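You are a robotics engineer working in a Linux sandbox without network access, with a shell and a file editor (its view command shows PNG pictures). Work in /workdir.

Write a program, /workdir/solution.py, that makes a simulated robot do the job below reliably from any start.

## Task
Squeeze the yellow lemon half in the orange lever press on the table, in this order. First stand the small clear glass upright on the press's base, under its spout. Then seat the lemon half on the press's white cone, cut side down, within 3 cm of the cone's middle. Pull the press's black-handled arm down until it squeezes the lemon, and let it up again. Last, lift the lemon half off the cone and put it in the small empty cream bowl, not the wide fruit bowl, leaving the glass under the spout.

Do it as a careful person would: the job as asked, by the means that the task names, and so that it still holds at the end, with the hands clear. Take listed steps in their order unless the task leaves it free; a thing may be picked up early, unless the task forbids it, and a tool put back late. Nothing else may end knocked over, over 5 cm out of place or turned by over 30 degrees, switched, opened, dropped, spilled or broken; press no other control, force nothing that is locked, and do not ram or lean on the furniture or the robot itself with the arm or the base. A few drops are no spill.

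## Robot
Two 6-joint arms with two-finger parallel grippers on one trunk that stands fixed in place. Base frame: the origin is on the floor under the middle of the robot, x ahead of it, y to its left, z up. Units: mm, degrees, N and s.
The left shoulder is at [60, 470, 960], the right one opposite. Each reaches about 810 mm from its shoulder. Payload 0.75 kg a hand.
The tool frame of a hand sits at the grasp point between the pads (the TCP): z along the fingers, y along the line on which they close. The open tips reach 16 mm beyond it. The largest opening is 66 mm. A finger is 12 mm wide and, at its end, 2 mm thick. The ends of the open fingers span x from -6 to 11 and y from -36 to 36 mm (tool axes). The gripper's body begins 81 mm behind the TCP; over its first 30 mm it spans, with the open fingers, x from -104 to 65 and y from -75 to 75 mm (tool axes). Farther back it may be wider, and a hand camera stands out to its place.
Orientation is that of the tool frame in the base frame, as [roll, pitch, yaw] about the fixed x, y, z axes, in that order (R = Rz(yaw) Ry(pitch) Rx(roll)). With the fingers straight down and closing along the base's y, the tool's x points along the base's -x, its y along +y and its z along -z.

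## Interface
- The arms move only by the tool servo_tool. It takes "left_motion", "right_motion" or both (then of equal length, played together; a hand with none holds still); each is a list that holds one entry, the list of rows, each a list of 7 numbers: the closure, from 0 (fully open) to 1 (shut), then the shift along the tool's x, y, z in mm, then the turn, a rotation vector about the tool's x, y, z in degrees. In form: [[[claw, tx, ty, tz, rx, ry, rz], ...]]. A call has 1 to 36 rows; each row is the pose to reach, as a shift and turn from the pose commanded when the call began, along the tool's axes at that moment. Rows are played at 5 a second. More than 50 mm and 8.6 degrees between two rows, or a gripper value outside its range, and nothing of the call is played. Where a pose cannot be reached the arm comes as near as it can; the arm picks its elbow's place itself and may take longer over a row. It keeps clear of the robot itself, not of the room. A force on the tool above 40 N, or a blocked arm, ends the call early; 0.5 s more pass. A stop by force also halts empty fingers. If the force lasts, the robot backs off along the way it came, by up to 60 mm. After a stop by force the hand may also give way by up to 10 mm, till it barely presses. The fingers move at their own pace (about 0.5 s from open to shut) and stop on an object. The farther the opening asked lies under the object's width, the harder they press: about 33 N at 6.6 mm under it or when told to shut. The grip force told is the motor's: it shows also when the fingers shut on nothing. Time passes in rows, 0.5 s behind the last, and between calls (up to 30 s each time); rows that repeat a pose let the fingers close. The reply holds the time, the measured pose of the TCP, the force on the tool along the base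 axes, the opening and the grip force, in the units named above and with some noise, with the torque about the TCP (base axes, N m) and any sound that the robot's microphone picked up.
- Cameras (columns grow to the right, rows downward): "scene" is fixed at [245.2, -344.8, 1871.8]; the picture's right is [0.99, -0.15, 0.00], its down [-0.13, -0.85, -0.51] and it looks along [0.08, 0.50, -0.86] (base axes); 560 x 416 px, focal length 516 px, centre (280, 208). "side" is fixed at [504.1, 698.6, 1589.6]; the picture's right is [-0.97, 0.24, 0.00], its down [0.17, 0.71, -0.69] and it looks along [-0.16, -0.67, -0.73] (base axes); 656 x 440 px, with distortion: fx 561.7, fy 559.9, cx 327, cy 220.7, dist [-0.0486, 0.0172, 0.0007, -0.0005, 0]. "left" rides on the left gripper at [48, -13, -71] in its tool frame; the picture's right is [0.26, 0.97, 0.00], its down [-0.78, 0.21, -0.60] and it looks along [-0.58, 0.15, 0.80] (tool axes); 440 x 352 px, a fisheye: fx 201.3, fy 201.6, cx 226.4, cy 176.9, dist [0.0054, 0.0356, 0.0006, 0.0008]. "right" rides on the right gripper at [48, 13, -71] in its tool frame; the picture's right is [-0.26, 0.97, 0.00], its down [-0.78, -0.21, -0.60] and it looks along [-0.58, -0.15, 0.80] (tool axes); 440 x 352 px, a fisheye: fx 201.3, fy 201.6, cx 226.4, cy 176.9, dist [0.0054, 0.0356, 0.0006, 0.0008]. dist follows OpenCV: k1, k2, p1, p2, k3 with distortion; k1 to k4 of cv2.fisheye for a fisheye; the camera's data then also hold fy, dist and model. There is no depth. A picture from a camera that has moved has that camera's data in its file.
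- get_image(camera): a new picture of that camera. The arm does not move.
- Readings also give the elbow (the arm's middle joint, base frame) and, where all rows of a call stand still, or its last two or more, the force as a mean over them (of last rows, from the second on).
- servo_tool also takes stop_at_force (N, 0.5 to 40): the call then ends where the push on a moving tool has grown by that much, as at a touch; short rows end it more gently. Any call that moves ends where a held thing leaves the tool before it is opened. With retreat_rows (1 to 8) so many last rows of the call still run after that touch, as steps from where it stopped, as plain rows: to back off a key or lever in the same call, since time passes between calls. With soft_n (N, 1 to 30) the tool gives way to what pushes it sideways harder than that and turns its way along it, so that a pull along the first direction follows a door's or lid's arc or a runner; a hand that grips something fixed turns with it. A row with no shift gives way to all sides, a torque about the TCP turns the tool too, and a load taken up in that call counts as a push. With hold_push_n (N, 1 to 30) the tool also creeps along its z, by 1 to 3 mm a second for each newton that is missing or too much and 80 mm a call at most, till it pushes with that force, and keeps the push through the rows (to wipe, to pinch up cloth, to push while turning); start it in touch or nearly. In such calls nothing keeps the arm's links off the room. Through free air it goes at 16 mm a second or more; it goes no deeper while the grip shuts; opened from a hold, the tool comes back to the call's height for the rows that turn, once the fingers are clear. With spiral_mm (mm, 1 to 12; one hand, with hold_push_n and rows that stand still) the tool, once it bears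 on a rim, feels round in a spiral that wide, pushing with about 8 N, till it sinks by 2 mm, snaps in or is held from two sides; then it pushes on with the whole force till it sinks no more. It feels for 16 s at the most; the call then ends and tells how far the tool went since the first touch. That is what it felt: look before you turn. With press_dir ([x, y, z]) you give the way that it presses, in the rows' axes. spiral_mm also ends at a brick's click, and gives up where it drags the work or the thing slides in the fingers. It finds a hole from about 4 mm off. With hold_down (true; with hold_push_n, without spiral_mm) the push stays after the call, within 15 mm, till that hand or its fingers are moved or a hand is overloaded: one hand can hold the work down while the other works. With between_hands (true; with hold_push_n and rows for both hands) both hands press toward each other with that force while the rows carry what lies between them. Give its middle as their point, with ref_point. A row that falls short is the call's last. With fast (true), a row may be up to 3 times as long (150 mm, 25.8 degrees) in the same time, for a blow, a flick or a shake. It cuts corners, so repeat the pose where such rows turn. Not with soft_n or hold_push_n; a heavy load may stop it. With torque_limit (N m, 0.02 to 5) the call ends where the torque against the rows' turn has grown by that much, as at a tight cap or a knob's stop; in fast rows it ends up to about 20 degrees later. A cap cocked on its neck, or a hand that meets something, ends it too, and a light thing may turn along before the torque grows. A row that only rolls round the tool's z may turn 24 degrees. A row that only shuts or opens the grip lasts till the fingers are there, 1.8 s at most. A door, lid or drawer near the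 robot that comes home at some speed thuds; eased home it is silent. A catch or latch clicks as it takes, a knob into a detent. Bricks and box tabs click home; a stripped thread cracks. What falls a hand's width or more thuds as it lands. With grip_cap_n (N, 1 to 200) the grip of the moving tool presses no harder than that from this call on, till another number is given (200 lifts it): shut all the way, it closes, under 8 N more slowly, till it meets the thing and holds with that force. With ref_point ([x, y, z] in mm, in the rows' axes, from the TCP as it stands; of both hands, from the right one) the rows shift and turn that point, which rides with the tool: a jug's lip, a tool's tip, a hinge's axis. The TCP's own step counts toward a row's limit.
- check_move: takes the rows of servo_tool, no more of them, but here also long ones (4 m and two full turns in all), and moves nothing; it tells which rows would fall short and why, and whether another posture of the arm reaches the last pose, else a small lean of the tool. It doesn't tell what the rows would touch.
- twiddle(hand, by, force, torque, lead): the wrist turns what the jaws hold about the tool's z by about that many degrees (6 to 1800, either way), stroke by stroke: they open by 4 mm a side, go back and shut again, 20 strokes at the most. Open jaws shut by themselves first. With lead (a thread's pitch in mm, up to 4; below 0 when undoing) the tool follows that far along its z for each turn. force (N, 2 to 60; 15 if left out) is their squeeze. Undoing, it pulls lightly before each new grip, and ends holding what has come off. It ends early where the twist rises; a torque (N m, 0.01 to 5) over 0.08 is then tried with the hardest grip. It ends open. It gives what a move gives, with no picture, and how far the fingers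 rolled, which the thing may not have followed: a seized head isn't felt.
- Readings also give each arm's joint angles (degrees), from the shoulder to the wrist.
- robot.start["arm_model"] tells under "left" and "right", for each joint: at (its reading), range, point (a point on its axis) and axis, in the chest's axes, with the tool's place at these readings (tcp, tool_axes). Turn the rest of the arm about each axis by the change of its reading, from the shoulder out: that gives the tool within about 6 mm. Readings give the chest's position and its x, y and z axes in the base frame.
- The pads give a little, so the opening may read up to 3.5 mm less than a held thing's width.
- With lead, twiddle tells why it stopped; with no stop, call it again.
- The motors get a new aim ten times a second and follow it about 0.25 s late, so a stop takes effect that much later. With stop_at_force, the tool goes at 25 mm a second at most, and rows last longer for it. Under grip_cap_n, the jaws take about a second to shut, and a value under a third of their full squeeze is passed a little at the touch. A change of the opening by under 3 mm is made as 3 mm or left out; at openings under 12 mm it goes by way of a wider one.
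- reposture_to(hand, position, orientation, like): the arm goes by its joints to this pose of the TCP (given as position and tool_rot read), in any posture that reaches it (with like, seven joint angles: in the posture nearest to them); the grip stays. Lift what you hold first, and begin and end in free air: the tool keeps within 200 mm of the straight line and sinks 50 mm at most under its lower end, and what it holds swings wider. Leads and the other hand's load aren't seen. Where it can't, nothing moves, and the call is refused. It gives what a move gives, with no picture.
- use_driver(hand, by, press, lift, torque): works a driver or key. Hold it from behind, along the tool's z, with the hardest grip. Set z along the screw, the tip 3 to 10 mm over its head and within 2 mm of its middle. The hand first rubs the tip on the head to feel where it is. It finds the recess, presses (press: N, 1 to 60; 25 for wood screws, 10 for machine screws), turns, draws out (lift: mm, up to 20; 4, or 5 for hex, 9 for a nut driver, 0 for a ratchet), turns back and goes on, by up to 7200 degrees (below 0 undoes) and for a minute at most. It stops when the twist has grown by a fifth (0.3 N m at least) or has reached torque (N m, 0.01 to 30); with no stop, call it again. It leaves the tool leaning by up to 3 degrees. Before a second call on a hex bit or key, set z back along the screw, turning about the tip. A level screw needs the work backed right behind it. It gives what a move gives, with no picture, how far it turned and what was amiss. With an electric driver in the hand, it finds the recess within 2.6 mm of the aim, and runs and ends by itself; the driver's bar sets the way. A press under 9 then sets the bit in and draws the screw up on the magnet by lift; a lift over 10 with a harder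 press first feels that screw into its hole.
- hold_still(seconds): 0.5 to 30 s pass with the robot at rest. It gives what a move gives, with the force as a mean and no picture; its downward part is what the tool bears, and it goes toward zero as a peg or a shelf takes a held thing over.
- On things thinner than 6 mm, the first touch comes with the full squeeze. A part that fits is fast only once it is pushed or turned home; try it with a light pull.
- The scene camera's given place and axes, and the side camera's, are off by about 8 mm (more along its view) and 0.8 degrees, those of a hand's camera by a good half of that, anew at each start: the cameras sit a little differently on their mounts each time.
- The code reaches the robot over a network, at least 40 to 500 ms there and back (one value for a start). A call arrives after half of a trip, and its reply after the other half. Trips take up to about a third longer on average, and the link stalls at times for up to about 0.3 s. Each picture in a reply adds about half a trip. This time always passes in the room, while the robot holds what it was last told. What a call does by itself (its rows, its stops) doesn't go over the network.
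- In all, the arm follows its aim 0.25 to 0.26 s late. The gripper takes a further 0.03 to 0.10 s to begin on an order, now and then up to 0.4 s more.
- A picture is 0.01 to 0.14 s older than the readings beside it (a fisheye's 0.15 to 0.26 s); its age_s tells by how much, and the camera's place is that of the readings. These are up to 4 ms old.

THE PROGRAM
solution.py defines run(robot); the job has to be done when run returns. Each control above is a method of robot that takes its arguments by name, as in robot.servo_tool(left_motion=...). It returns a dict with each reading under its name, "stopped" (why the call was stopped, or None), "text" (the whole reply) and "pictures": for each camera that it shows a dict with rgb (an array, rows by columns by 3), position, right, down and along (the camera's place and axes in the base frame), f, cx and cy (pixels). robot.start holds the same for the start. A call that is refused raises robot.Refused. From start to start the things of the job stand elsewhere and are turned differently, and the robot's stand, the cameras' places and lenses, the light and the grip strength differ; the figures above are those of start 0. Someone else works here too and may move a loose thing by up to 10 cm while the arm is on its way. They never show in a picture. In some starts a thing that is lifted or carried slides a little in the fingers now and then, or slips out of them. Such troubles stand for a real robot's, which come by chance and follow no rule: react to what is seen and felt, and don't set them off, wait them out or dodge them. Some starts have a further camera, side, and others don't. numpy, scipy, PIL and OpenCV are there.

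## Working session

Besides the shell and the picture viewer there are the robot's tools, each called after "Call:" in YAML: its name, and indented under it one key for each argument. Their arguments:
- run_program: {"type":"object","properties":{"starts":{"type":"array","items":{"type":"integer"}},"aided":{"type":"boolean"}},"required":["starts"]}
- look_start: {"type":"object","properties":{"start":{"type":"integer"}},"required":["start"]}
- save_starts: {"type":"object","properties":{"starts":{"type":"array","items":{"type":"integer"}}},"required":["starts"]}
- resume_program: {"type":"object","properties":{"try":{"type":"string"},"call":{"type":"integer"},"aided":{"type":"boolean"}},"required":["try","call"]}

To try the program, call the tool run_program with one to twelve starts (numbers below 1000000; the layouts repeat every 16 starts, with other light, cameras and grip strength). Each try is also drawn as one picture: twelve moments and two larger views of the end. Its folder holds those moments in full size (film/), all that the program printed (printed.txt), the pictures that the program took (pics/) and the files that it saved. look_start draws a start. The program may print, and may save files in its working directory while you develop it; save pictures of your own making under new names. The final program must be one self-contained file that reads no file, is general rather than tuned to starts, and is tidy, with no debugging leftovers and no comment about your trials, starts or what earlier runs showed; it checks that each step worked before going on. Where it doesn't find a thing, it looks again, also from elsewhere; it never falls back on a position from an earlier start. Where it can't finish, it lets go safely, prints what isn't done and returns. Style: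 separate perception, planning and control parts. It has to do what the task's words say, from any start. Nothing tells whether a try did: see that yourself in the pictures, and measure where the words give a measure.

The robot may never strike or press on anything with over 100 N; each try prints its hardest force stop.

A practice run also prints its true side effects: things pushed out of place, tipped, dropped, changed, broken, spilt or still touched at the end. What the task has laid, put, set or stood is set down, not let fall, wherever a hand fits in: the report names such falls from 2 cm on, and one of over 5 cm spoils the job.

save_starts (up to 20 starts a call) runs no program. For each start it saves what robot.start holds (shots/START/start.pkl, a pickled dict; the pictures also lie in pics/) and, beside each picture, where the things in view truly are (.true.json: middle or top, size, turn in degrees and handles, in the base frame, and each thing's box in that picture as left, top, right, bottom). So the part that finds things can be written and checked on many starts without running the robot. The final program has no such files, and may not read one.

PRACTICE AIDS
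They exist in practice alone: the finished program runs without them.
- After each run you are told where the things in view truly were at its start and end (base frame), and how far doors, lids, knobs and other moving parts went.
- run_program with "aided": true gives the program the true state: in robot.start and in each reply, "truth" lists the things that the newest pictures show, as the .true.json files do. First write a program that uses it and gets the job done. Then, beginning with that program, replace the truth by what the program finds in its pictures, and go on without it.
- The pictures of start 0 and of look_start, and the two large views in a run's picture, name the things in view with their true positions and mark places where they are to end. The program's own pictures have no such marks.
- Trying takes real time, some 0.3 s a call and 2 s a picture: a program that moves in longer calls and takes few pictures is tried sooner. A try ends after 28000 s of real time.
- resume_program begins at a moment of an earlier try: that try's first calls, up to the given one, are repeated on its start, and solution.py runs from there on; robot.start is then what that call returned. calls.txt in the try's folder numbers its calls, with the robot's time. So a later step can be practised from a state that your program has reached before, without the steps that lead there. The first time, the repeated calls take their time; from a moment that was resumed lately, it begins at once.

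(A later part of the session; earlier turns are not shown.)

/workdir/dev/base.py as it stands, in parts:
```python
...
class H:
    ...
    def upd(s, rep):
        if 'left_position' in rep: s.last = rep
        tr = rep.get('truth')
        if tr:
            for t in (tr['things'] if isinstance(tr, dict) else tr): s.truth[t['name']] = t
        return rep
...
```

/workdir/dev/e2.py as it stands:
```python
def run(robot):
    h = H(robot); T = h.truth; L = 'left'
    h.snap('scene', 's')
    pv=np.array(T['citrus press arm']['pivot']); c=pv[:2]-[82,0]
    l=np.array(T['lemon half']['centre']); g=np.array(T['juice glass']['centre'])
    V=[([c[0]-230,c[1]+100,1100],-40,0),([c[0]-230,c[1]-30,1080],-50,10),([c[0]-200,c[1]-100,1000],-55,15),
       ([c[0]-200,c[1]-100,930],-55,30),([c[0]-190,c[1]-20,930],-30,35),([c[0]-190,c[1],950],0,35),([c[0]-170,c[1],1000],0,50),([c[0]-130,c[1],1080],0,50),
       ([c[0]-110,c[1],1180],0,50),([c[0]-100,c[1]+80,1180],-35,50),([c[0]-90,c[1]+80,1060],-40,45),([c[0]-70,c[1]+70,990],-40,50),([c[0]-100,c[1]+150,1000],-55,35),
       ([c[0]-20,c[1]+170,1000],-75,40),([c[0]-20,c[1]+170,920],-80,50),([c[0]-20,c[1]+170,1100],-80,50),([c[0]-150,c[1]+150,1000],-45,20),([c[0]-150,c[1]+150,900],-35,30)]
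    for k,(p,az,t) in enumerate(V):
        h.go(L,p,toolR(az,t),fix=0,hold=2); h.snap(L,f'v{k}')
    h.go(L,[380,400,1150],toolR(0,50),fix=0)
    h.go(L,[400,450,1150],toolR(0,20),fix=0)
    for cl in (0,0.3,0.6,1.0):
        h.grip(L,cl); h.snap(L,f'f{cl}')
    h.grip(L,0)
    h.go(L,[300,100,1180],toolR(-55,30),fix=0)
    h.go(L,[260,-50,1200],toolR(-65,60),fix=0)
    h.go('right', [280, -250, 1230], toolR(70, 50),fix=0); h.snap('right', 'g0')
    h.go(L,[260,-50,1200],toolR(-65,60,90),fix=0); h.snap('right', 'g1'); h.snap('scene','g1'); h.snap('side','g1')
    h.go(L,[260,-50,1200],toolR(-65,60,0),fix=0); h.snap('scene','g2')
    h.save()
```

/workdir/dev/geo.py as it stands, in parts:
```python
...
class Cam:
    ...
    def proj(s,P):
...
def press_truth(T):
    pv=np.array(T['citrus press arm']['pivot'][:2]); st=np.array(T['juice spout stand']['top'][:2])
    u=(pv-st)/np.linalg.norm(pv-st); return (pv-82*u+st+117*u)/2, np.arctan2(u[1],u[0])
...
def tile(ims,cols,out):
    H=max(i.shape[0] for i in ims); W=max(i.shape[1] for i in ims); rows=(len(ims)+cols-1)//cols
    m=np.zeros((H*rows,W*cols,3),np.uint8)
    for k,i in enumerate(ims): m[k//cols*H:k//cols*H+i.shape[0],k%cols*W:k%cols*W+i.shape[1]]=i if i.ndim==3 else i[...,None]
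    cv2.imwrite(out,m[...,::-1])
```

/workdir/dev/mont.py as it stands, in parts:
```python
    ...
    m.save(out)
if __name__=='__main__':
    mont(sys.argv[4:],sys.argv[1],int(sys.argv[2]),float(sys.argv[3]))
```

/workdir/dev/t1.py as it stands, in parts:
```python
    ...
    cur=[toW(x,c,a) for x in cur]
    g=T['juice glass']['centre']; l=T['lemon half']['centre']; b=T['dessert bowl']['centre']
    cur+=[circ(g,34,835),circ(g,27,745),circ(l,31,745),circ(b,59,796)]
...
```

View /workdir/v/m2.png

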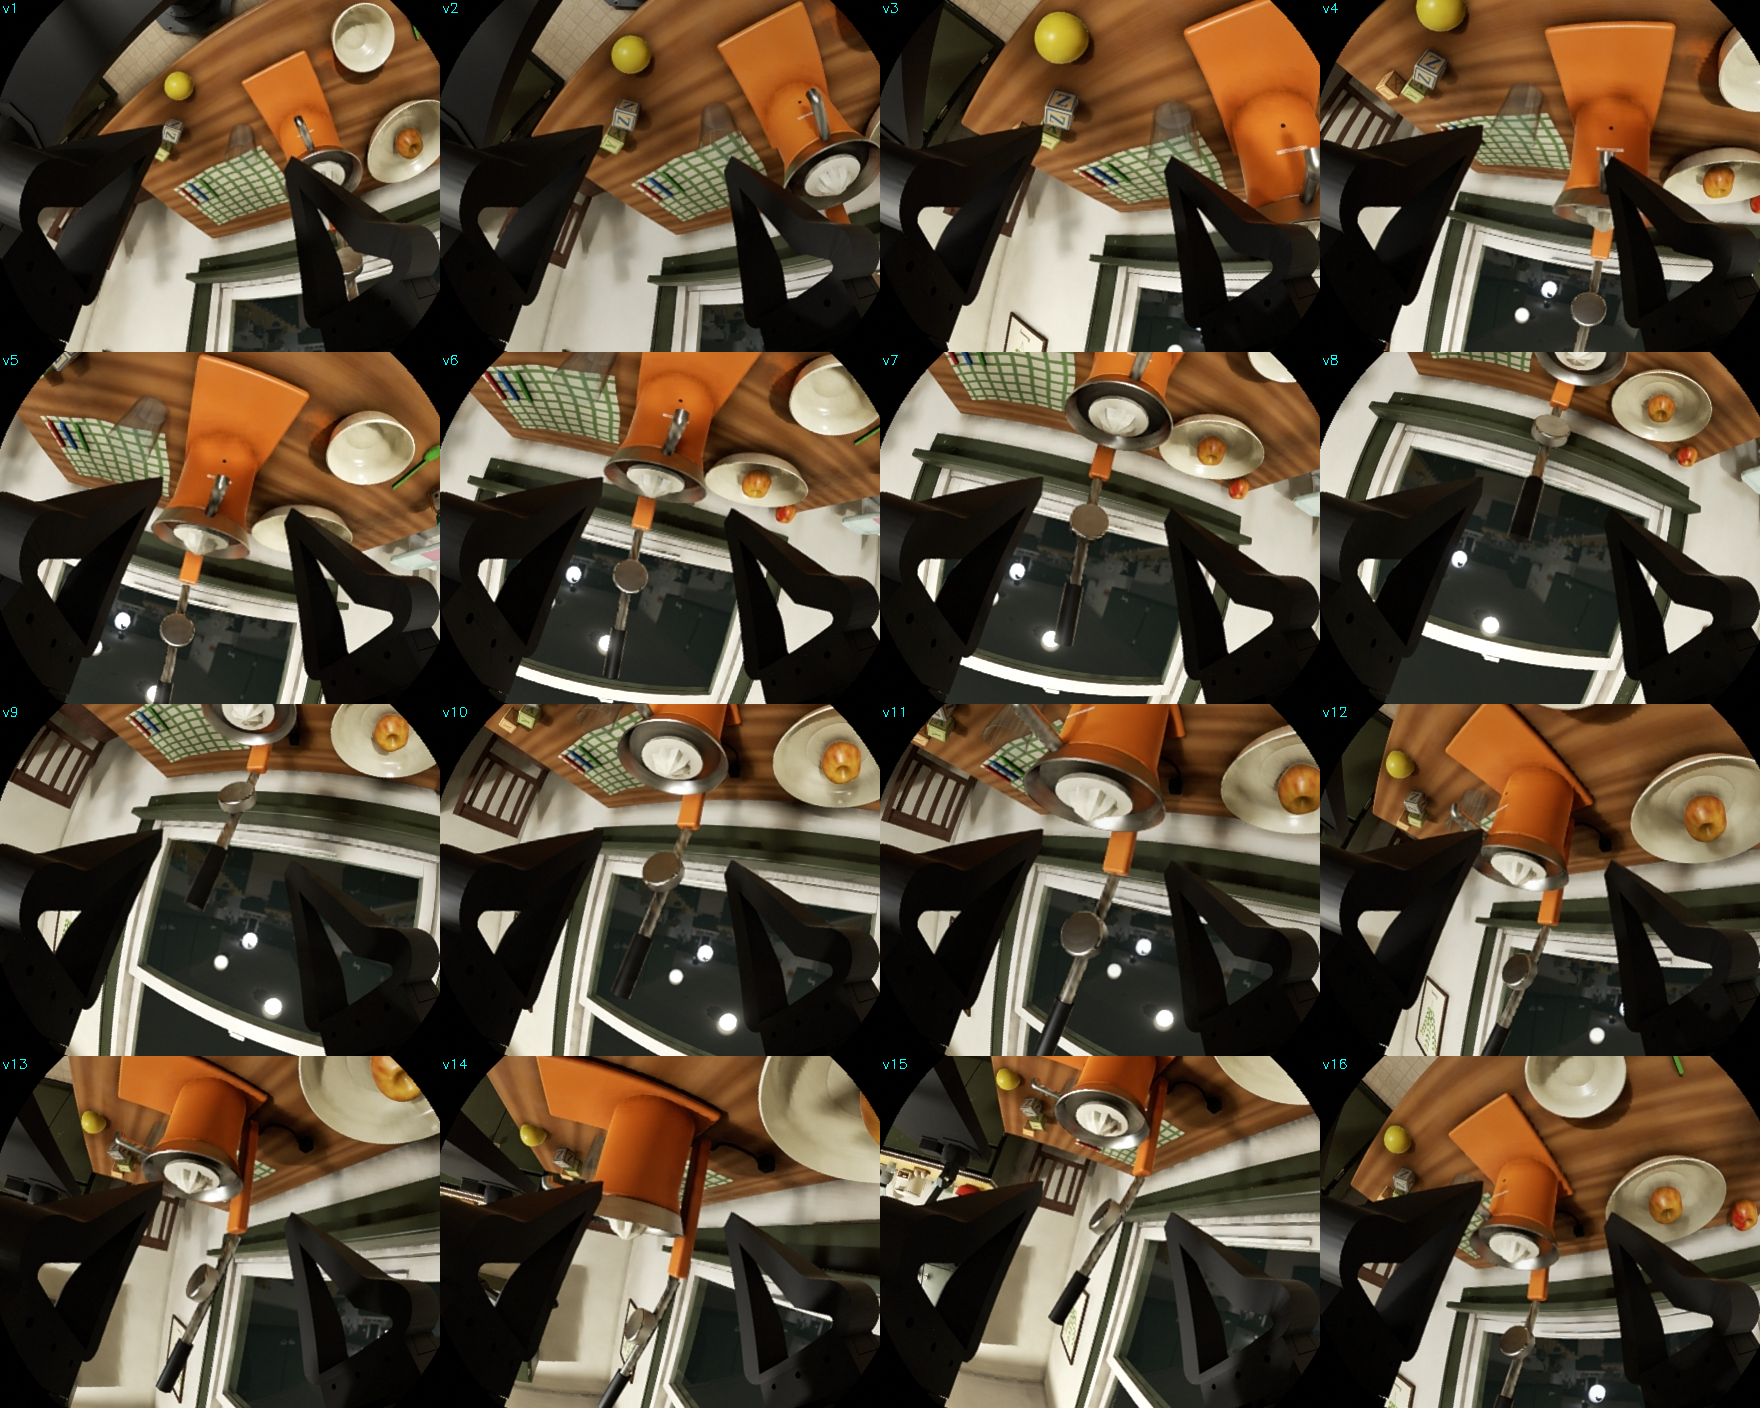

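View /workdir/v/m.png

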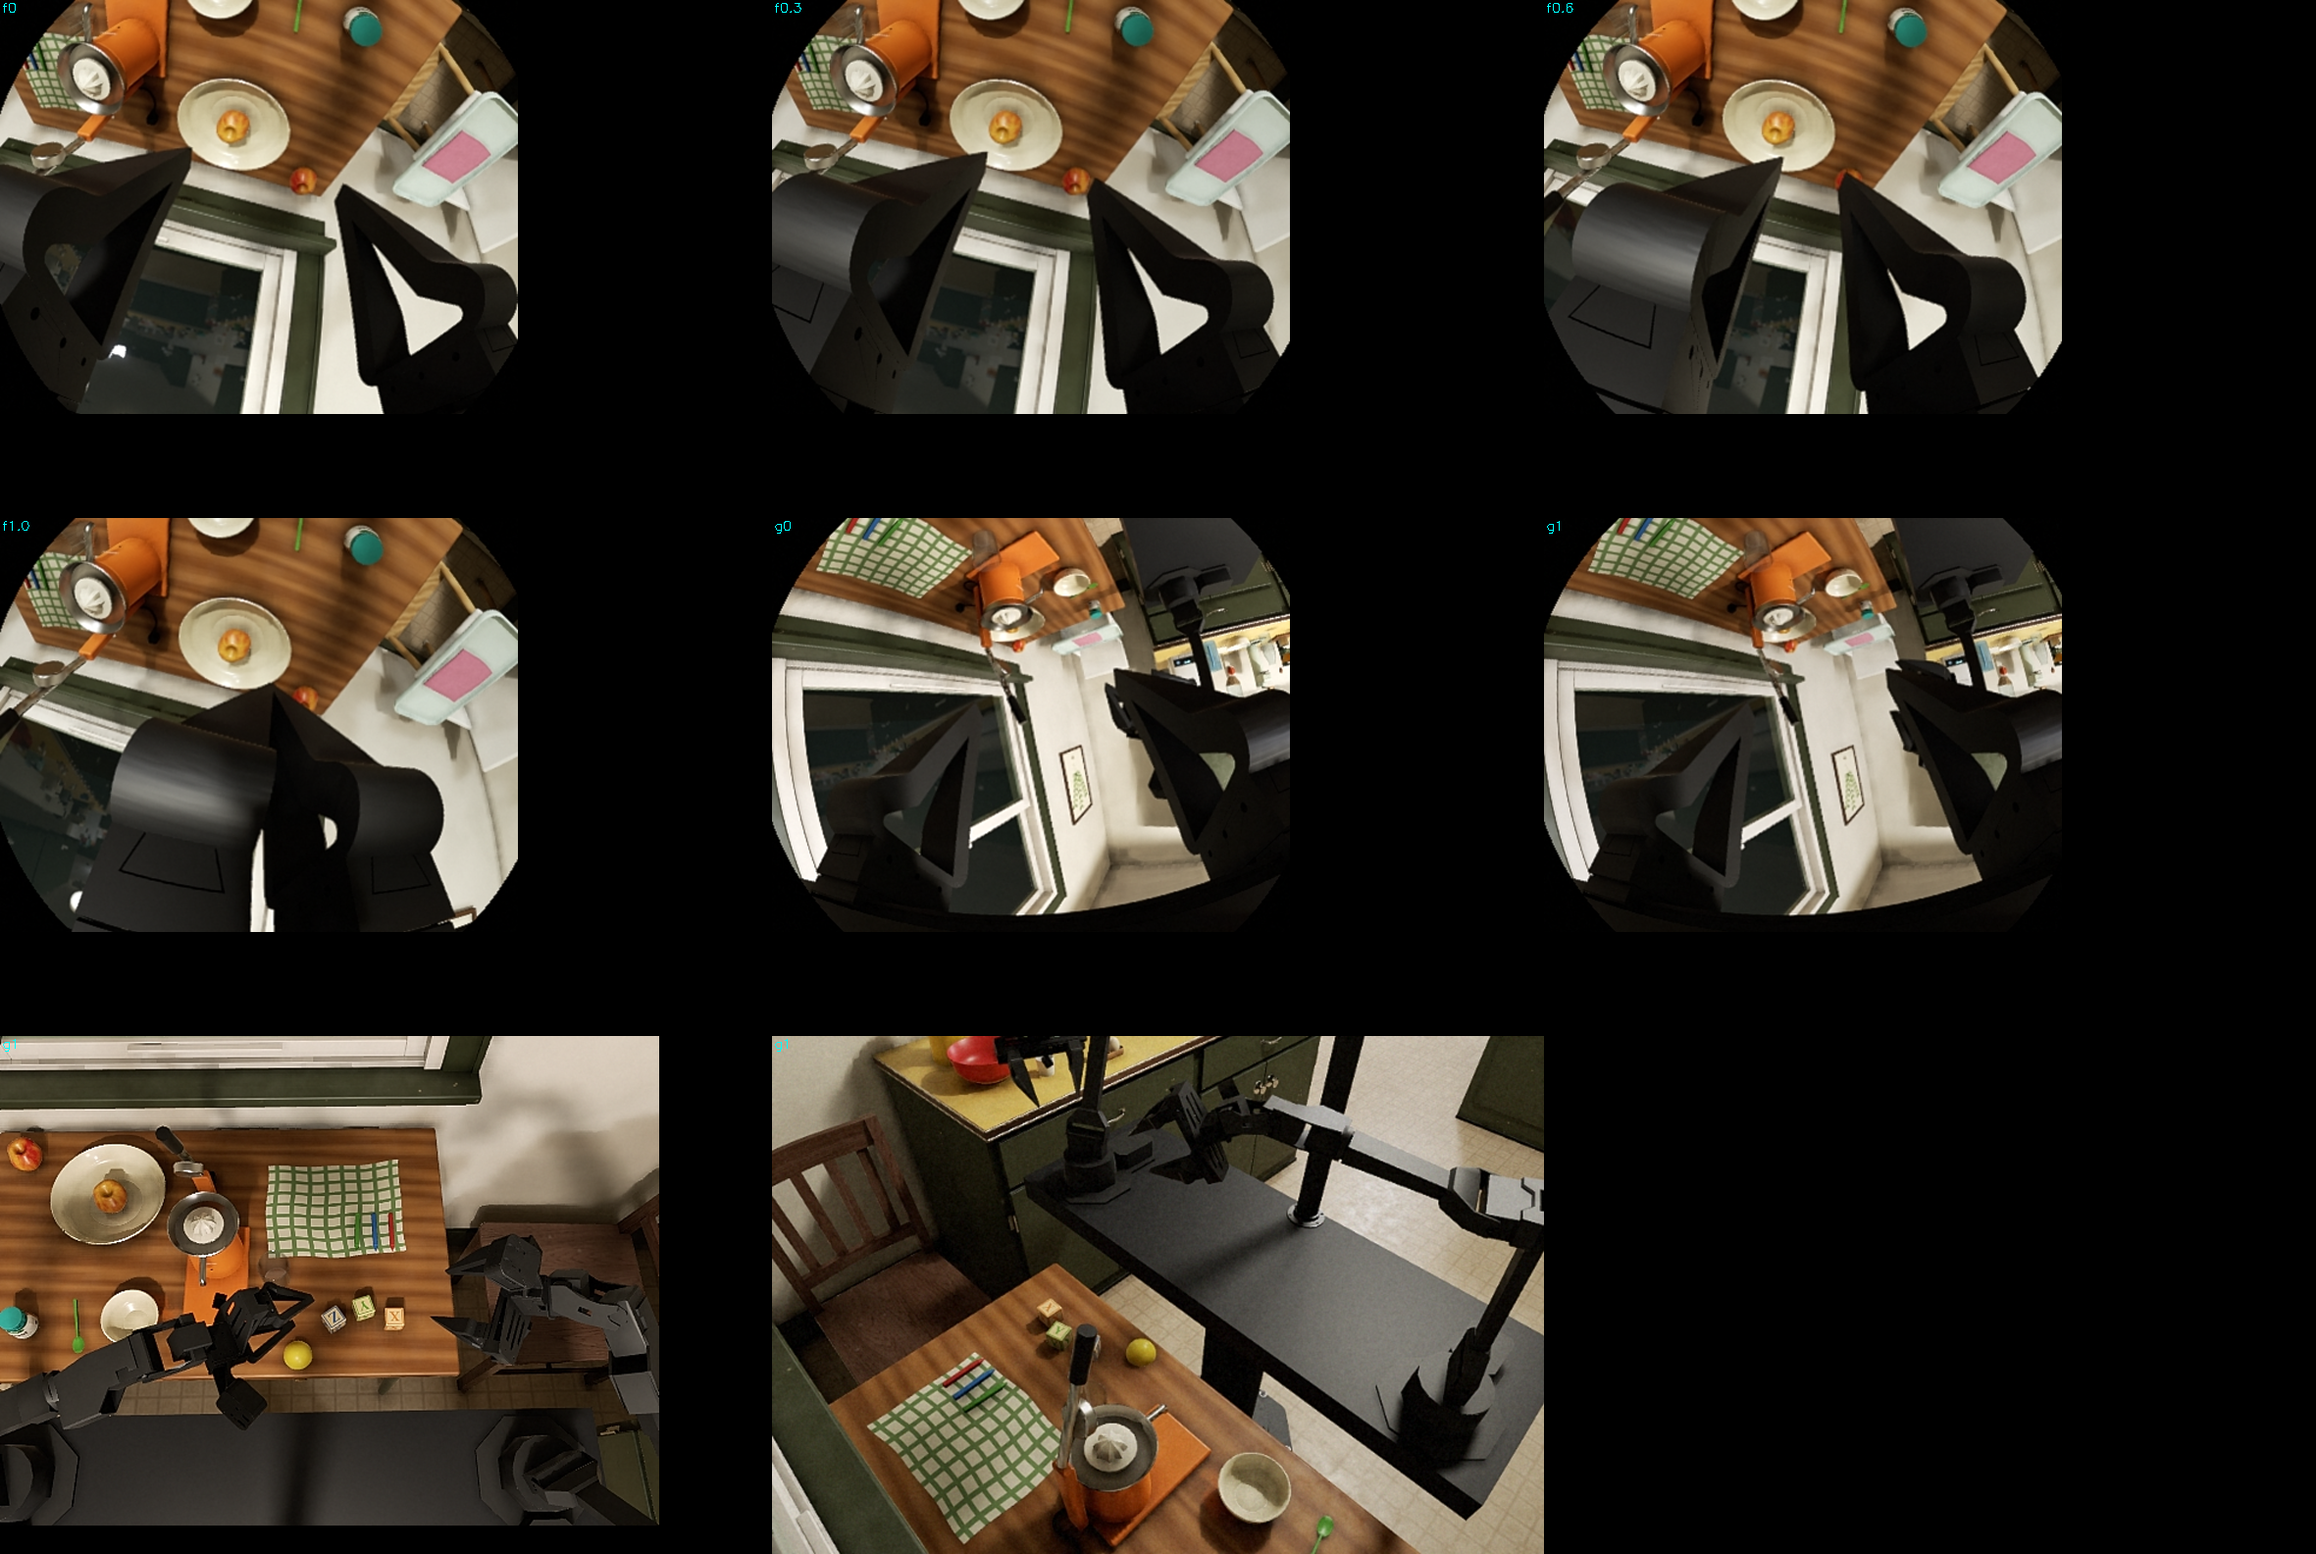

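```bash
cd /workdir/dev; cat > t3.py <<'E'
from geo import *
ims=[]
def sc(x,a,b): return np.clip((x-a)/(b-a)*255,0,255).astype(np.uint8)
for run,tag in (('003_start1','v2'),('003_start9','v3'),('002_start3','c')):
    log=pickle.load(open(f'../runs/{run}/log.pkl','rb'))
    e=[e for e in log if e['tag']==tag][0]
    I=e['pic']['rgb'].astype(np.float32); R,G,B=I[...,0],I[...,1],I[...,2]
    ims+=[e['pic']['rgb'],sc(R-G,0,130),sc((R-G)/(R+G+10),0.1,0.45),sc((R-B)/(R+B+10),0,0.9)]
tile(ims,4,'../v/m.png')
E
python3 t3.py
```

```text
(no output)
```

View /workdir/v/m.png

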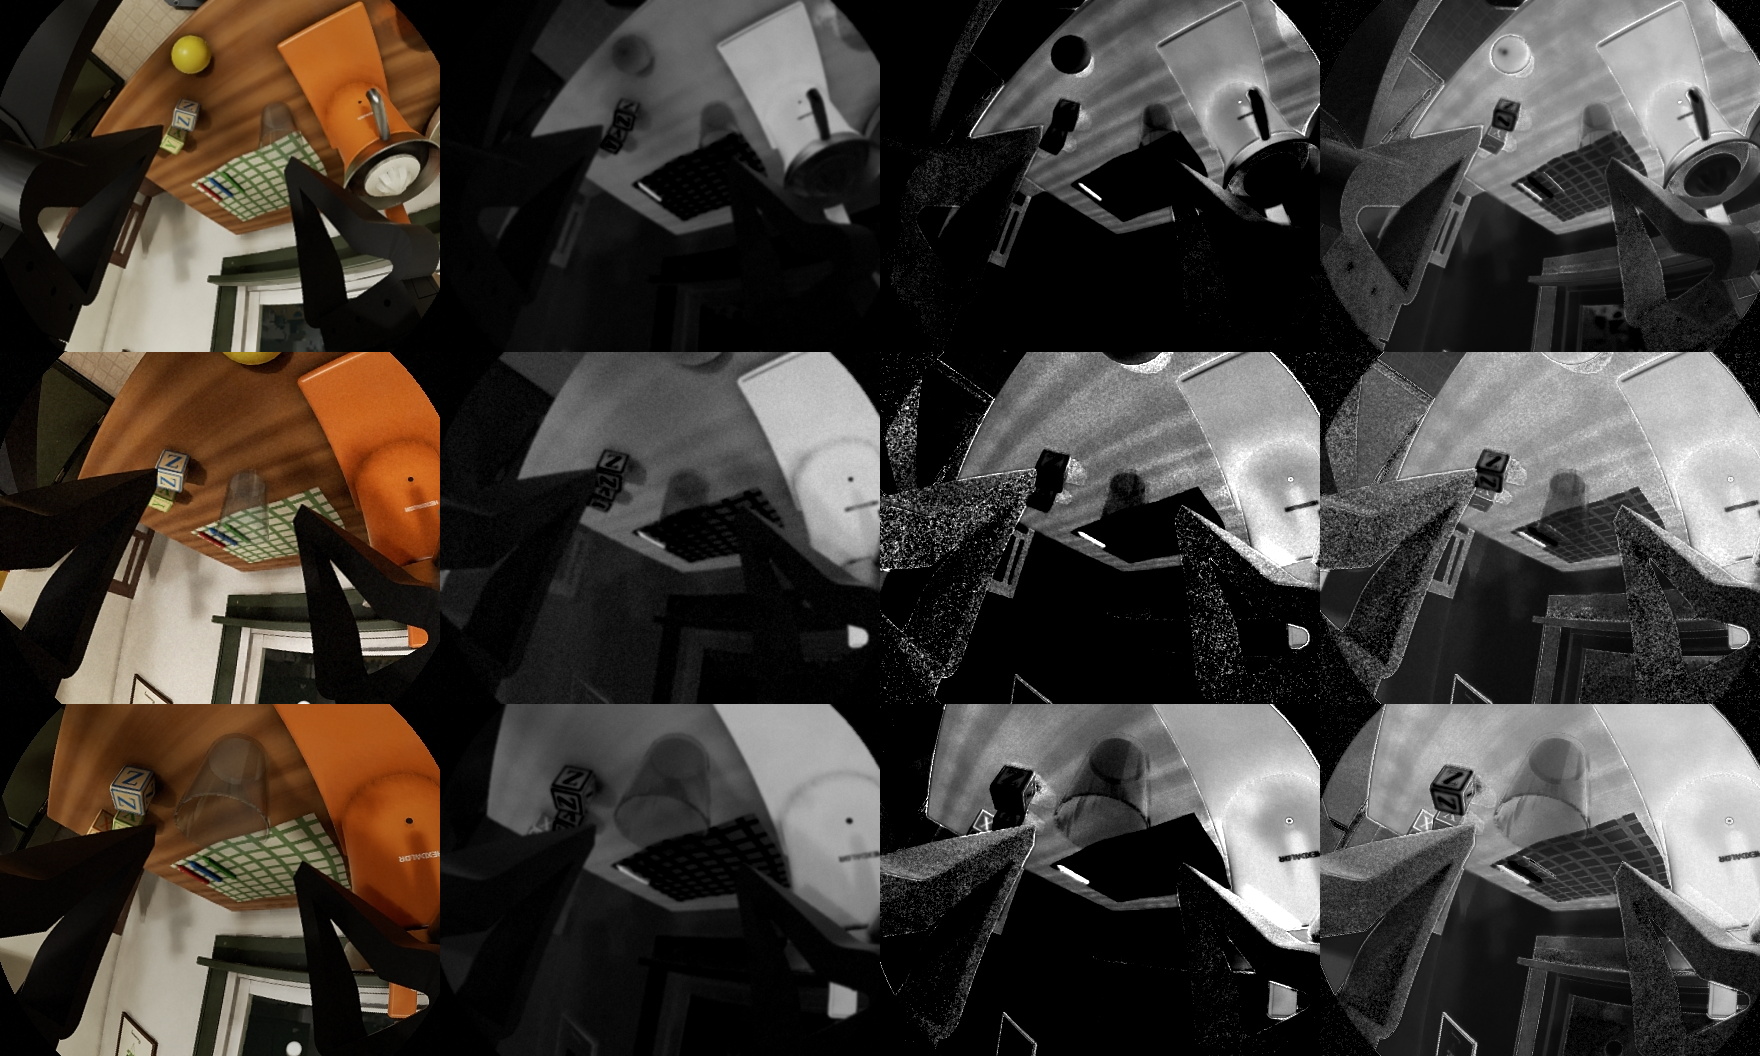

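```bash
cd /workdir/dev; cat > fit0.py <<'E'
from geo import *
from scipy.ndimage import map_coordinates, gaussian_filter
from scipy.optimize import least_squares
import copy
def chans(rgb):
    I=rgb.astype(np.float32); R,G,B=I[...,0],I[...,1],I[...,2]
    return np.stack([R-G, 0.5*B, 0.7*(G-B)-0.7*(R-G), 300*(1-(R-B)/(R+B+20))])
S0=dict(u0=-170.,u1=62.,w=62.,rb=57.,rb2=57.,zband=897.,rband=66.,rd=42.,zd=917.,pu0=72.,pu1=92.,pw=11.,pz=971.,la=31.,lc=36.,lz=745.,br=59.,bz=796.,gr1=34.,gr0=27.,gz=835.)
def line(a,b,n,out,ch):
    X=np.linspace(a,b,n); T=np.tile(np.subtract(b,a)/np.linalg.norm(np.subtract(b,a)),(n,1)); return X,T,np.tile(np.array(out,float),(n,1)),np.full(n,ch)
def ring(c,r,z,n,ch,out=None):
    a=np.arange(n)*2*np.pi/n; N=np.c_[np.cos(a),np.sin(a),0*a]
    return N*r+[c[0],c[1],z], np.c_[-N[:,1],N[:,0],0*a], (N if out is None else np.tile(out,(n,1))), np.full(n,ch)
def sides(c,r0,z0,r1,z1,e,n,ch):
    d=e[:2]-c[:2]; D=np.linalg.norm(d); a0=np.arctan2(d[1],d[0]); re=r0+(r1-r0)*(e[2]-z0)/(z1-z0); da=np.arccos(np.clip(re/D,-1,1)); o=[]
    for a in (a0-da,a0+da):
        N=np.array([np.cos(a),np.sin(a),0]); o.append(line(N*r0+[c[0],c[1],z0],N*r1+[c[0],c[1],z1],n,N,ch))
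    return o
def hidden(X,e,S):
    t=np.linspace(0.01,0.9,60)[None,:,None]; P=X[:,None]+t*(e-X)[:,None]
    r=np.interp(P[...,2],[759,760,870,897,925,926],[0,54,54,62,70,0]); rr=np.hypot(P[...,0],P[...,1])
    return rr,r,P
def model(S,e,O):
    """press frame; e = camera place; O = other things in press frame"""
    u0,u1,w=S['u0'],S['u1'],S['w']; z=759.; g={}
    g['front']=[line([u0,-w+8,z],[u0,w-8,z],12,[-1,0,0],0)]
    g['right']=[line([u0+8,-w,z],[u1-8,-w,z],20,[0,-1,0],0)]
    g['left']=[line([u0+8,w,z],[u1-8,w,z],20,[0,1,0],0)]
    g['back']=[line([u1,-w+8,z],[u1,w-8,z],10,[1,0,0],0)]
    g['body']=sides(np.zeros(2),S['rb'],775,S['rb2'],865,e,10,0)
    g['band']=[ring((0,0),S['rband'],S['zband'],40,0,[0,0,1.])]
    g['disc']=[ring((0,0),S['rd'],S['zd'],40,1)]
    pu0,pu1,pw=S['pu0'],S['pu1'],S['pw']
    g['post']=[line([pu1 if e[1]<-pw else pu0,-pw,915],[pu1 if e[1]<-pw else pu0,-pw,965],8,[0,-1,0] if e[1]>=-pw else [1,-1,0],0),line([pu1 if e[1]>pw else pu0,pw,915],[pu1 if e[1]>pw else pu0,pw,965],8,[0,1,0] if e[1]<=pw else [1,1,0],0)]
    if e[1]>pw: g['post'][0]=line([pu0,-pw,915],[pu0,-pw,965],8,[-1,-1,0],0)
    if e[1]<-pw: g['post'][1]=line([pu0,pw,915],[pu0,pw,965],8,[-1,1,0],0)
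    g['ptop']=[line([pu0,-pw+4,S['pz']],[pu0,pw-4,S['pz']],4,[0,0,1],0)]
    if O:
        c=np.array([*O['lemon'][:2],S['lz']]); sc=np.array([S['la'],S['la'],S['lc']]); q=(e-c)/sc; D=np.linalg.norm(q); q/=D
        a=np.cross(q,[0,0,1.]); a/=np.linalg.norm(a); b=np.cross(a,q); t=np.linspace(0.1,np.pi-0.1,16)[:,None]
        P=q/D+np.sqrt(1-1/D**2)*(a*np.cos(t)+b*np.sin(t)); g['lemon']=[(c+P*sc,(-a*np.sin(t)+b*np.cos(t))*sc/31,P,np.full(16,2))]
        X,T,N,C=ring(c,S['la'],746,32,2); g['lemonf']=[(X,T,N,C)]
        g['bowl']=[ring(O['bowl'],S['br'],S['bz'],32,1)]
        g['gside']=sides(O['glass'][:2],S['gr0'],747,S['gr1'],835,e,10,3)
        g['gfoot']=[ring(O['glass'],S['gr0'],746,24,3)]
        g['grim']=[ring(O['glass'],S['gr1'],S['gz'],24,3)]
    names=np.concatenate([[k]*len(p[0]) for k,v in g.items() for p in v])
    return [np.concatenate([p[i] for v in g.values() for p in v]) for i in range(4)]+[names]
def visible(M,e,S):
    X,T,N,C,names=M; rr,r,P=hidden(X,e,S); v=~(rr<r).any(1)
    face=np.einsum('ij,ij->i',N,e-X)
    k=names=='disc'; t=(925-X[k,2])/(e[2]-X[k,2]); Q=X[k]+t[:,None]*(e-X[k]); el=np.arctan2(e[2]-917,np.hypot(e[0],e[1]))
    far=(X[k,:2]@e[:2])<-0.3*42*np.hypot(e[0],e[1])
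    v[k]=(np.hypot(Q[:,0],Q[:,1])<66)&(e[2]>940)&~(far&(el<0.6))
    k=names=='band'; v[k]=((X[k,:2]@e[:2])/66>0.5*np.hypot(e[0],e[1]))&(np.abs(X[k,1])>14)&(e[2]-897<1.2*(np.hypot(e[0],e[1])-66))
    for n in ('front','left','right','back'): v[names==n]&=face[names==n]<40
    for n in ('lemonf','gfoot'): v[names==n]&=face[names==n]>10
    for n in ('grim','bowl'): v[names==n]&=face[names==n]<0
    return v
class View:
    def __init__(s,e):
        s.tag=e['tag']; s.e=e; s.cam=Cam(e['pic']); T=e['truth']; s.c,s.a=press_truth(T); s.Rp=Rot.from_euler('z',s.a).as_matrix()
        s.o=np.array([*s.c,0]); loc=lambda p:(np.array(p)-s.o)@s.Rp
        s.O=dict(lemon=loc(T['lemon half']['centre']),bowl=loc(T['dessert bowl']['centre']),glass=loc(T['juice glass']['centre']))
        s.p0=loc(s.cam.p); s.R0=s.Rp.T@s.cam.R; s.x=np.zeros(6); s.ch=chans(s.cam.rgb)
        s.ok=cv2.erode((cv2.blur(s.cam.rgb.max(2),(3,3))>28).astype(np.uint8),np.ones((3,3)))
    def at(s,x):
        c=copy.copy(s.cam); c.p=s.p0+x[:3]; c.R=s.R0@Rot.from_rotvec(np.radians(x[3:])).as_matrix(); return c
    def frames(s,S,x):
        c=s.at(x); M=model(S,c.p,s.O); uv=c.proj(M[0]); t=c.proj(M[0]+M[1])-uv; n=np.c_[-t[:,1],t[:,0]]; n/=np.linalg.norm(n,axis=1,keepdims=True)
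        n*=np.sign(np.einsum('ij,ij->i',n,c.proj(M[0]+M[2])-uv))[:,None]; H,W=s.ok.shape
        v=visible(M,c.p,S)&(uv[:,0]>3)&(uv[:,0]<W-4)&(uv[:,1]>3)&(uv[:,1]<H-4)
        return M,uv,n,v
    def coarse(s,S):
        M,uv,n,v=s.frames(S,s.x); v&=M[3]<3; ch=np.stack([gaussian_filter(c,2.0) for c in s.ch]); gy,gx=np.gradient(ch,axis=(1,2)); H,W=s.ok.shape
        best=(-1,None)
        for rz in (-4,-2,0,2,4):
          for rx in np.arange(-7,7.1,0.7):
            for ry in np.arange(-7,7.1,0.7):
                x=np.array([0,0,0,rx,ry,rz]); q=np.round(s.at(x).proj(M[0][v])).astype(int); i,j=q[:,1].clip(0,H-1),q[:,0].clip(0,W-1)
                sc=np.clip(-(gx[M[3][v],i,j]*n[v,0]+gy[M[3][v],i,j]*n[v,1])*s.ok[i,j],-3,6).sum()
                if sc>best[0]: best=(sc,x)
        s.x=best[1]
    def match(s,S,rng):
        M,uv,n,v=s.frames(S,s.x); d=np.arange(-rng-1.5,rng+1.51,0.5); P=uv[:,None]+d[None,:,None]*n[:,None]; tt=np.c_[-n[:,1],n[:,0]][:,None]
        f=sum(map_coordinates(s.ch,[np.repeat(M[3][:,None],len(d),1),(P+k*tt)[...,1],(P+k*tt)[...,0]],order=1,mode='nearest') for k in (-1.5,0,1.5))/3
        g=-gaussian_filter(f,(0,1.6),order=(0,1))*2; i=g[:,3:-3].argmax(1)+3; k=np.arange(len(i)); a,b,c=g[k,i-1],g[k,i],g[k,i+1]
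        off=d[i]+0.5*np.clip(0.5*(a-c)/(a-2*b+c-1e-6),-1,1); s.q=uv+off[:,None]*n; s.n=n; H,W=s.ok.shape
        qi=np.round(s.q+3*n).astype(int)
        s.v=v&(b>4)&(b>=a)&(b>=c)&((s.ok[qi[:,1].clip(0,H-1),qi[:,0].clip(0,W-1)]>0)|(M[4]=='disc')); s.names=M[4]; s.vis=v
    def res(s,S,x):
        c=s.at(x); return np.einsum('ij,ij->i',c.proj(model(S,c.p,s.O)[0])-s.q,s.n)[s.v]
    def solve(s,S,rngs=(8,5,3,3)):
        for r in rngs:
            s.match(S,r); s.x=least_squares(lambda x:np.r_[s.res(S,x),x[:3]/15,x[3:]/6],s.x,loss='cauchy',f_scale=max(0.7,r/4),max_nfev=10).x
    def pic(s,S,k=2):
        c=s.at(s.x); im=cv2.resize(c.rgb,None,fx=k,fy=k,interpolation=cv2.INTER_CUBIC); M,uv,n,v=s.frames(S,s.x)
        for p,a,b in zip(uv,v,s.v):
            if a: cv2.circle(im,tuple(np.round((p+.5)*k-.5).astype(int)),1,(0,255,0) if b else (0,100,255),-1)
        return im
if __name__=='__main__':
    V=[]
    for run in ('003_start1','003_start9','002_start3'):
        for e in pickle.load(open(f'../runs/{run}/log.pkl','rb')):
            if e['cam']=='left' and e['tag'] not in('v8','v9','f0.3','f0.6','f1.0'): v=View(e); v.run=run; V.append(v)
    S=dict(S0); keys=[k for k in S]
    for v in V: v.coarse(S); v.solve(S)
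    from scipy.sparse import lil_matrix
    for it in range(4):
        for v in V: v.match(S,4 if it<2 else 2.5)
        def f(z):
            s=dict(zip(keys,z)); return np.concatenate([v.res(s,z[len(keys)+6*i:][:6]) for i,v in enumerate(V)]+[(z[:len(keys)]-list(S0.values()))/5,z[len(keys):]/15])
        z=np.r_[[S[k] for k in keys],np.concatenate([v.x for v in V])]; n=len(f(z)); sp=lil_matrix((n,len(z))); sp[:,:len(keys)]=1; o=0
        for i,v in enumerate(V): m=v.v.sum(); sp[o:o+m,len(keys)+6*i:len(keys)+6*i+6]=1; o+=m
        for j in range(len(z)): sp[o+j,j]=1
        z=least_squares(f,z,jac_sparsity=sp,loss='cauchy',f_scale=0.7,max_nfev=12,x_scale='jac').x; S=dict(zip(keys,z))
        for i,v in enumerate(V): v.x=z[len(keys)+6*i:][:6]
        print({k:round(float(x),1) for k,x in S.items()})
    for v in V:
        r=v.res(S,v.x); c=v.at(v.x); Rt=Rot.from_euler('xyz',v.e['read']['left_tool_rot'],degrees=True).as_matrix(); Rc=v.cam.R
        dR=v.Rp@c.R@Rc.T; tcp=np.array(v.e['read']['left_position']); tt=v.cam.p+v.Rp@v.x[:3]+dR@(tcp-v.cam.p)
        print(v.run,v.tag,v.v.sum(),'med',round(np.median(np.abs(r)),2),'dcam',v.Rp@v.x[:3],'dtcp',tt-tcp,'tool',Rt.T@(tt-tcp),'rot w',np.degrees(Rot.from_matrix(dR).as_rotvec()),'rot tool',Rt.T@np.degrees(Rot.from_matrix(dR).as_rotvec()))
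    for n in dict.fromkeys(V[0].names):
        r=np.concatenate([v.res(S,v.x)[v.names[v.v]==n] for v in V]); print(n,len(r),np.round(np.percentile(r,[16,50,84]),2).tolist() if len(r) else '')
    pickle.dump((S,V),open('fit0.pkl','wb'))
    tile([V[i].pic(S) for i in (2,5,9,11)],2,'../v/m.png')
E
time python3 fit0.py
```

```text
{'u0': -170.8, 'u1': 65.8, 'w': 64.2, 'rb': 59.8, 'rb2': 56.6, 'zband': 897.2, 'rband': 64.3, 'rd': 41.4, 'zd': 915.3, 'pu0': 72.2, 'pu1': 91.8, 'pw': 12.7, 'pz': 971.2, 'la': 30.8, 'lc': 34.4, 'lz': 744.9, 'br': 59.8, 'bz': 796.5, 'gr1': 33.6, 'gr0': 25.2, 'gz': 834.9}
{'u0': -170.6, 'u1': 68.6, 'w': 65.7, 'rb': 60.2, 'rb2': 56.3, 'zband': 897.0, 'rband': 64.1, 'rd': 40.9, 'zd': 914.5, 'pu0': 72.7, 'pu1': 91.1, 'pw': 13.6, 'pz': 971.3, 'la': 30.6, 'lc': 34.1, 'lz': 745.1, 'br': 60.2, 'bz': 796.5, 'gr1': 33.3, 'gr0': 24.7, 'gz': 835.3}
{'u0': -170.6, 'u1': 69.0, 'w': 66.6, 'rb': 60.2, 'rb2': 56.1, 'zband': 897.0, 'rband': 64.0, 'rd': 40.6, 'zd': 914.4, 'pu0': 72.9, 'pu1': 90.6, 'pw': 14.1, 'pz': 971.4, 'la': 30.5, 'lc': 34.2, 'lz': 745.6, 'br': 60.4, 'bz': 796.7, 'gr1': 33.3, 'gr0': 24.5, 'gz': 835.3}
{'u0': -170.6, 'u1': 68.4, 'w': 67.2, 'rb': 60.1, 'rb2': 56.1, 'zband': 897.0, 'rband': 63.9, 'rd': 40.4, 'zd': 914.2, 'pu0': 73.1, 'pu1': 90.4, 'pw': 14.4, 'pz': 971.4, 'la': 30.4, 'lc': 34.0, 'lz': 745.9, 'br': 60.4, 'bz': 796.9, 'gr1': 33.1, 'gr0': 24.2, 'gz': 835.6}
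003_start1 v0 167 med 0.37 dcam [13.9 -3.9  9.5] dtcp [11.  -3.8  7.7] tool [-10.8   4.1  -7.8] rot w [-0.8  2.8  1.5] rot tool [ 2.4  1.6 -1.4]
003_start1 v1 135 med 0.72 dcam [54.9  1.8 13.4] dtcp [45.2  1.1  7.3] tool [-29.   35.5  -2.4] rot w [-1.4  9.3  1.2] rot tool [ 7.8  4.9 -2.5]
003_start1 v2 140 med 0.99 dcam [ -4.1 -20.7  11.8] dtcp [ -3.1 -15.9   8.9] tool [-13.1 -11.7  -5.7] rot w [1.8 1.8 3.6] rot tool [-0.5  2.5 -3.6]
003_start1 v3 86 med 0.56 dcam [16.1 -1.5 14.1] dtcp [13.  -0.8  9.2] tool [-11.5  10.2  -4.2] rot w [-0.5  6.   1.2] rot tool [ 4.   3.  -3.5]
003_start1 v4 98 med 0.88 dcam [19.7 11.9  9. ] dtcp [15.5  8.7  2.7] tool [-8.9 15.3  3.1] rot w [-4.2  6.7 -0.7] rot tool [ 6.1  3.7 -3.5]
003_start1 v5 138 med 0.88 dcam [-7.   6.5  1.2] dtcp [-7.6  4.7 -1.2] tool [ 6.8  4.7 -3.5] rot w [-3.   1.3 -0.2] rot tool [ 2.6  1.3 -1.6]
003_start1 v6 120 med 0.74 dcam [  3.3 -14.6   6. ] dtcp [ 1.8 -9.9  1.1] tool [-2.  -9.9  0.5] rot w [-1.8  3.1  3.5] rot tool [-1.4  3.1 -3.6]
003_start1 v7 65 med 0.57 dcam [-30.4 -20.3 -11.4] dtcp [-30.8 -15.2  -4.1] tool [ 22.9 -15.5 -20.9] rot w [-1.  -5.1  3.5] rot tool [-2.  -5.1 -3.1]
003_start1 v10 74 med 0.54 dcam [-3.3 15.1 -0. ] dtcp [-3.3 14.2  3.6] tool [  5.4   8.7 -11. ] rot w [-4.  -0.3 -0.1] rot tool [ 2.  -2.8 -2. ]
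003_start1 v11 80 med 0.43 dcam [ 2.4  1.1 10.1] dtcp [3.6 3.7 7.4] tool [-5.9  5.1 -4.5] rot w [-0.7  2.5  2.1] rot tool [-0.2  1.5 -3. ]
003_start1 v12 148 med 0.29 dcam [ 0.8 -4.7 11.1] dtcp [ 2.7 -1.6  9.2] tool [-7.5  1.1 -6.2] rot w [0.5 1.4 2.8] rot tool [-0.9  1.2 -2.9]
003_start1 v13 128 med 0.24 dcam [-0.7 -3.8  9.9] dtcp [ 2.7 -1.7  7.9] tool [-6.9  2.3 -4.5] rot w [0.9 1.1 2.8] rot tool [-1.2  1.3 -2.7]
003_start1 v14 110 med 0.3 dcam [-2.4  1.5 11.1] dtcp [1.6 3.2 8.5] tool [-4.7  2.2 -7.7] rot w [1.5 0.8 3. ] rot tool [-1.9  1.6 -2.3]
003_start1 v15 133 med 0.49 dcam [-2.  -5.7 13.2] dtcp [ 2.1 -3.9 10.5] tool [-10.7   1.   -3.6] rot w [1.4 1.4 3.1] rot tool [-1.6  1.5 -2.9]
003_start1 v16 155 med 0.27 dcam [ 3.7 -6.4  9. ] dtcp [ 3.8 -4.4  7.6] tool [-8.1 -0.3 -5.1] rot w [-0.4  1.7  2.2] rot tool [ 0.6  0.9 -2.6]
003_start1 v17 106 med 0.5 dcam [-5.  -7.  15.9] dtcp [-4.  -2.1 13.4] tool [ -5.2  -3.9 -12.5] rot w [0.6 1.7 3.6] rot tool [-1.5  1.8 -3.3]
003_start1 f0 110 med 0.55 dcam [-5.   1.9 30.3] dtcp [-5.5  3.  29.8] tool [ -5.7   2.8 -29.8] rot w [0.2 0.4 0.8] rot tool [-0.4  0.4 -0.7]
003_start9 v0 171 med 0.52 dcam [ -8.    4.9 -12.4] dtcp [ -8.    1.1 -11.2] tool [ 6.8 -4.4 11.2] rot w [-2.  -0.5 -1.8] rot tool [ 1.1 -1.7  1.8]
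003_start9 v1 139 med 0.68 dcam [34.  -6.   2.7] dtcp [26.9 -7.2 -1.6] tool [-22.3  15.9   5.5] rot w [-0.3  5.7 -1.1] rot tool [4.7 3.4 0.3]
003_start9 v2 120 med 0.7 dcam [ -3.5 -16.7  -4. ] dtcp [ -3.6 -15.   -5.5] tool [ -8.4 -11.5   8. ] rot w [ 1.9 -0.  -0.2] rot tool [-1.   1.6  0.4]
003_start9 v3 67 med 0.63 dcam [ 1.4 -3.5 -7.2] dtcp [ 2.1 -3.1 -6.9] tool [-0.  -0.1  7.8] rot w [ 0.6 -0.9  0. ] rot tool [-1.  -0.   0.5]
003_start9 v4 78 med 0.54 dcam [10.   5.  -4.7] dtcp [ 9.8  4.7 -5.1] tool [-1.9  9.   7.7] rot w [-1.3  0.8  0.3] rot tool [ 1.1  0.1 -1.2]
003_start9 v5 128 med 0.72 dcam [13.3  9.3 -1. ] dtcp [11.9  8.9 -4.5] tool [-7.2  9.1 10.4] rot w [ 0.   2.5 -0.3] rot tool [0.1 2.5 0.2]
003_start9 v6 76 med 0.88 dcam [17.8 25.3  9.7] dtcp [17.2 22.3  2.5] tool [-13.1  22.3  11.5] rot w [-2.1  4.6 -1.7] rot tool [ 2.6  4.6 -0.5]
003_start9 v7 72 med 0.8 dcam [ 1.3 -5.4 -6.1] dtcp [ 0.6 -0.9 -5.2] tool [ 3.6 -1.   3.8] rot w [ 0.5 -0.5  3. ] rot tool [-2.6 -0.5 -1.6]
003_start9 v10 84 med 0.48 dcam [-0.8 -4.9 11.3] dtcp [-0.2 -4.  11. ] tool [-9.7 -3.2 -5.8] rot w [ 0.8 -0.3  0.6] rot tool [-1.   0.3  0.2]
003_start9 v11 75 med 0.8 dcam [ 5.7 -0.9  7.6] dtcp [6.7 0.9 7.6] tool [-8.8  5.  -1.4] rot w [ 0.3 -0.1  1.3] rot tool [-1.2  0.1 -0.6]
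003_start9 v12 137 med 0.35 dcam [ 11.9 -10.    5.8] dtcp [11.6 -9.8  5.1] tool [-15.2   3.7   3.8] rot w [-0.2  0.9  0.3] rot tool [ 0.6  0.4 -0.7]
003_start9 v13 126 med 0.32 dcam [  6.5 -14.3   9.3] dtcp [  7.3 -13.9   9.4] tool [-17.7   3.8   3. ] rot w [-0.1  0.1  0.6] rot tool [-0.3 -0.1 -0.6]
003_start9 v14 102 med 0.28 dcam [ 5.2 -8.8 14.6] dtcp [ 7.4 -8.  14.9] tool [-17.3   6.1  -2.5] rot w [ 0.1 -1.   1.4] rot tool [-1.7 -0.1 -0.2]
003_start9 v15 70 med 0.38 dcam [ 1.9  3.1 -5.2] dtcp [1.6 2.5 3.4] tool [-1.3  1.9 -3.9] rot w [-5.2 -2.3 -0.3] rot tool [-0.4 -5.5  1.3]
003_start9 v16 127 med 0.28 dcam [ 13.3 -10.6   3.7] dtcp [ 11.3 -10.7   1.4] tool [-15.1   0.5   4.1] rot w [ 0.1  2.1 -0.1] rot tool [ 1.4  1.6 -0.3]
003_start9 v17 103 med 0.37 dcam [ 9.9 -6.4  5.8] dtcp [10.  -4.4  4. ] tool [-11.2   2.2   2.2] rot w [1.  1.  1.1] rot tool [-0.8  1.4 -0.8]
003_start9 f0 93 med 0.56 dcam [-18.7   9.3  15.8] dtcp [-17.1   7.6  18. ] tool [  9.2   7.5 -23. ] rot w [-0.4 -1.8 -1. ] rot tool [ 0.8 -1.8  0.8]
002_start3 a 187 med 0.38 dcam [26.6  4.9 -3.2] dtcp [21.6  8.1 -7. ] tool [-9.6 21.   7.1] rot w [1.8 4.3 1.2] rot tool [ 1.8  4.3 -1.2]
002_start3 b 108 med 0.61 dcam [  6.8 -12.4  -9. ] dtcp [  7.3  -5.1 -13.2] tool [-5.8  3.1 14.5] rot w [4.7 1.3 2.9] rot tool [-2.1  4.6 -2.6]
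002_start3 c 52 med 0.41 dcam [ 2.4  0.9 -3.6] dtcp [ 0.5  2.7 -9.7] tool [7.1 2.  6.9] rot w [1.3 5.1 1.1] rot tool [ 2.2  4.  -2.8]
002_start3 d 117 med 0.63 dcam [  0.8   6.7 -16.1] dtcp [  1.3   7.6 -16.8] tool [14.2  5.4 10.7] rot w [ 1.1 -0.4  0.3] rot tool [-1.   0.7  0.3]
002_start3 e 104 med 0.46 dcam [22.5 -0.2  3.7] dtcp [23.5  3.7 -2.5] tool [-8.9 16.5 14.8] rot w [1.7 3.8 2.7] rot tool [-1.5  4.1 -2.4]
002_start3 f 138 med 0.59 dcam [  2.1 -18.8  -9.6] dtcp [  2.9 -11.6 -14.2] tool [-10.9   1.7  14.9] rot w [5.2 1.4 3. ] rot tool [ 0.9  5.3 -2.9]
front 90 [-0.24, -0.02, 0.4]
right 422 [-0.69, 0.1, 1.05]
left 162 [-1.67, -0.86, 0.63]
back 31 [-2.38, -0.03, 1.37]
body 482 [-1.06, -0.04, 0.86]
band 255 [-0.75, -0.08, 0.65]
disc 832 [-1.02, -0.0, 1.04]
post 390 [-0.45, 0.02, 0.43]
ptop 85 [-1.05, -0.04, 0.65]
lemon 310 [-0.43, -0.11, 0.23]
lemonf 231 [-0.15, 0.17, 0.55]
bowl 203 [-0.59, -0.09, 0.86]
gside 486 [-1.22, 0.14, 1.4]
gfoot 278 [-0.69, -0.01, 0.91]
grim 210 [-1.3, -0.15, 1.09]
real	1m39.256s
user	1m33.205s
sys	0m0.972s
```

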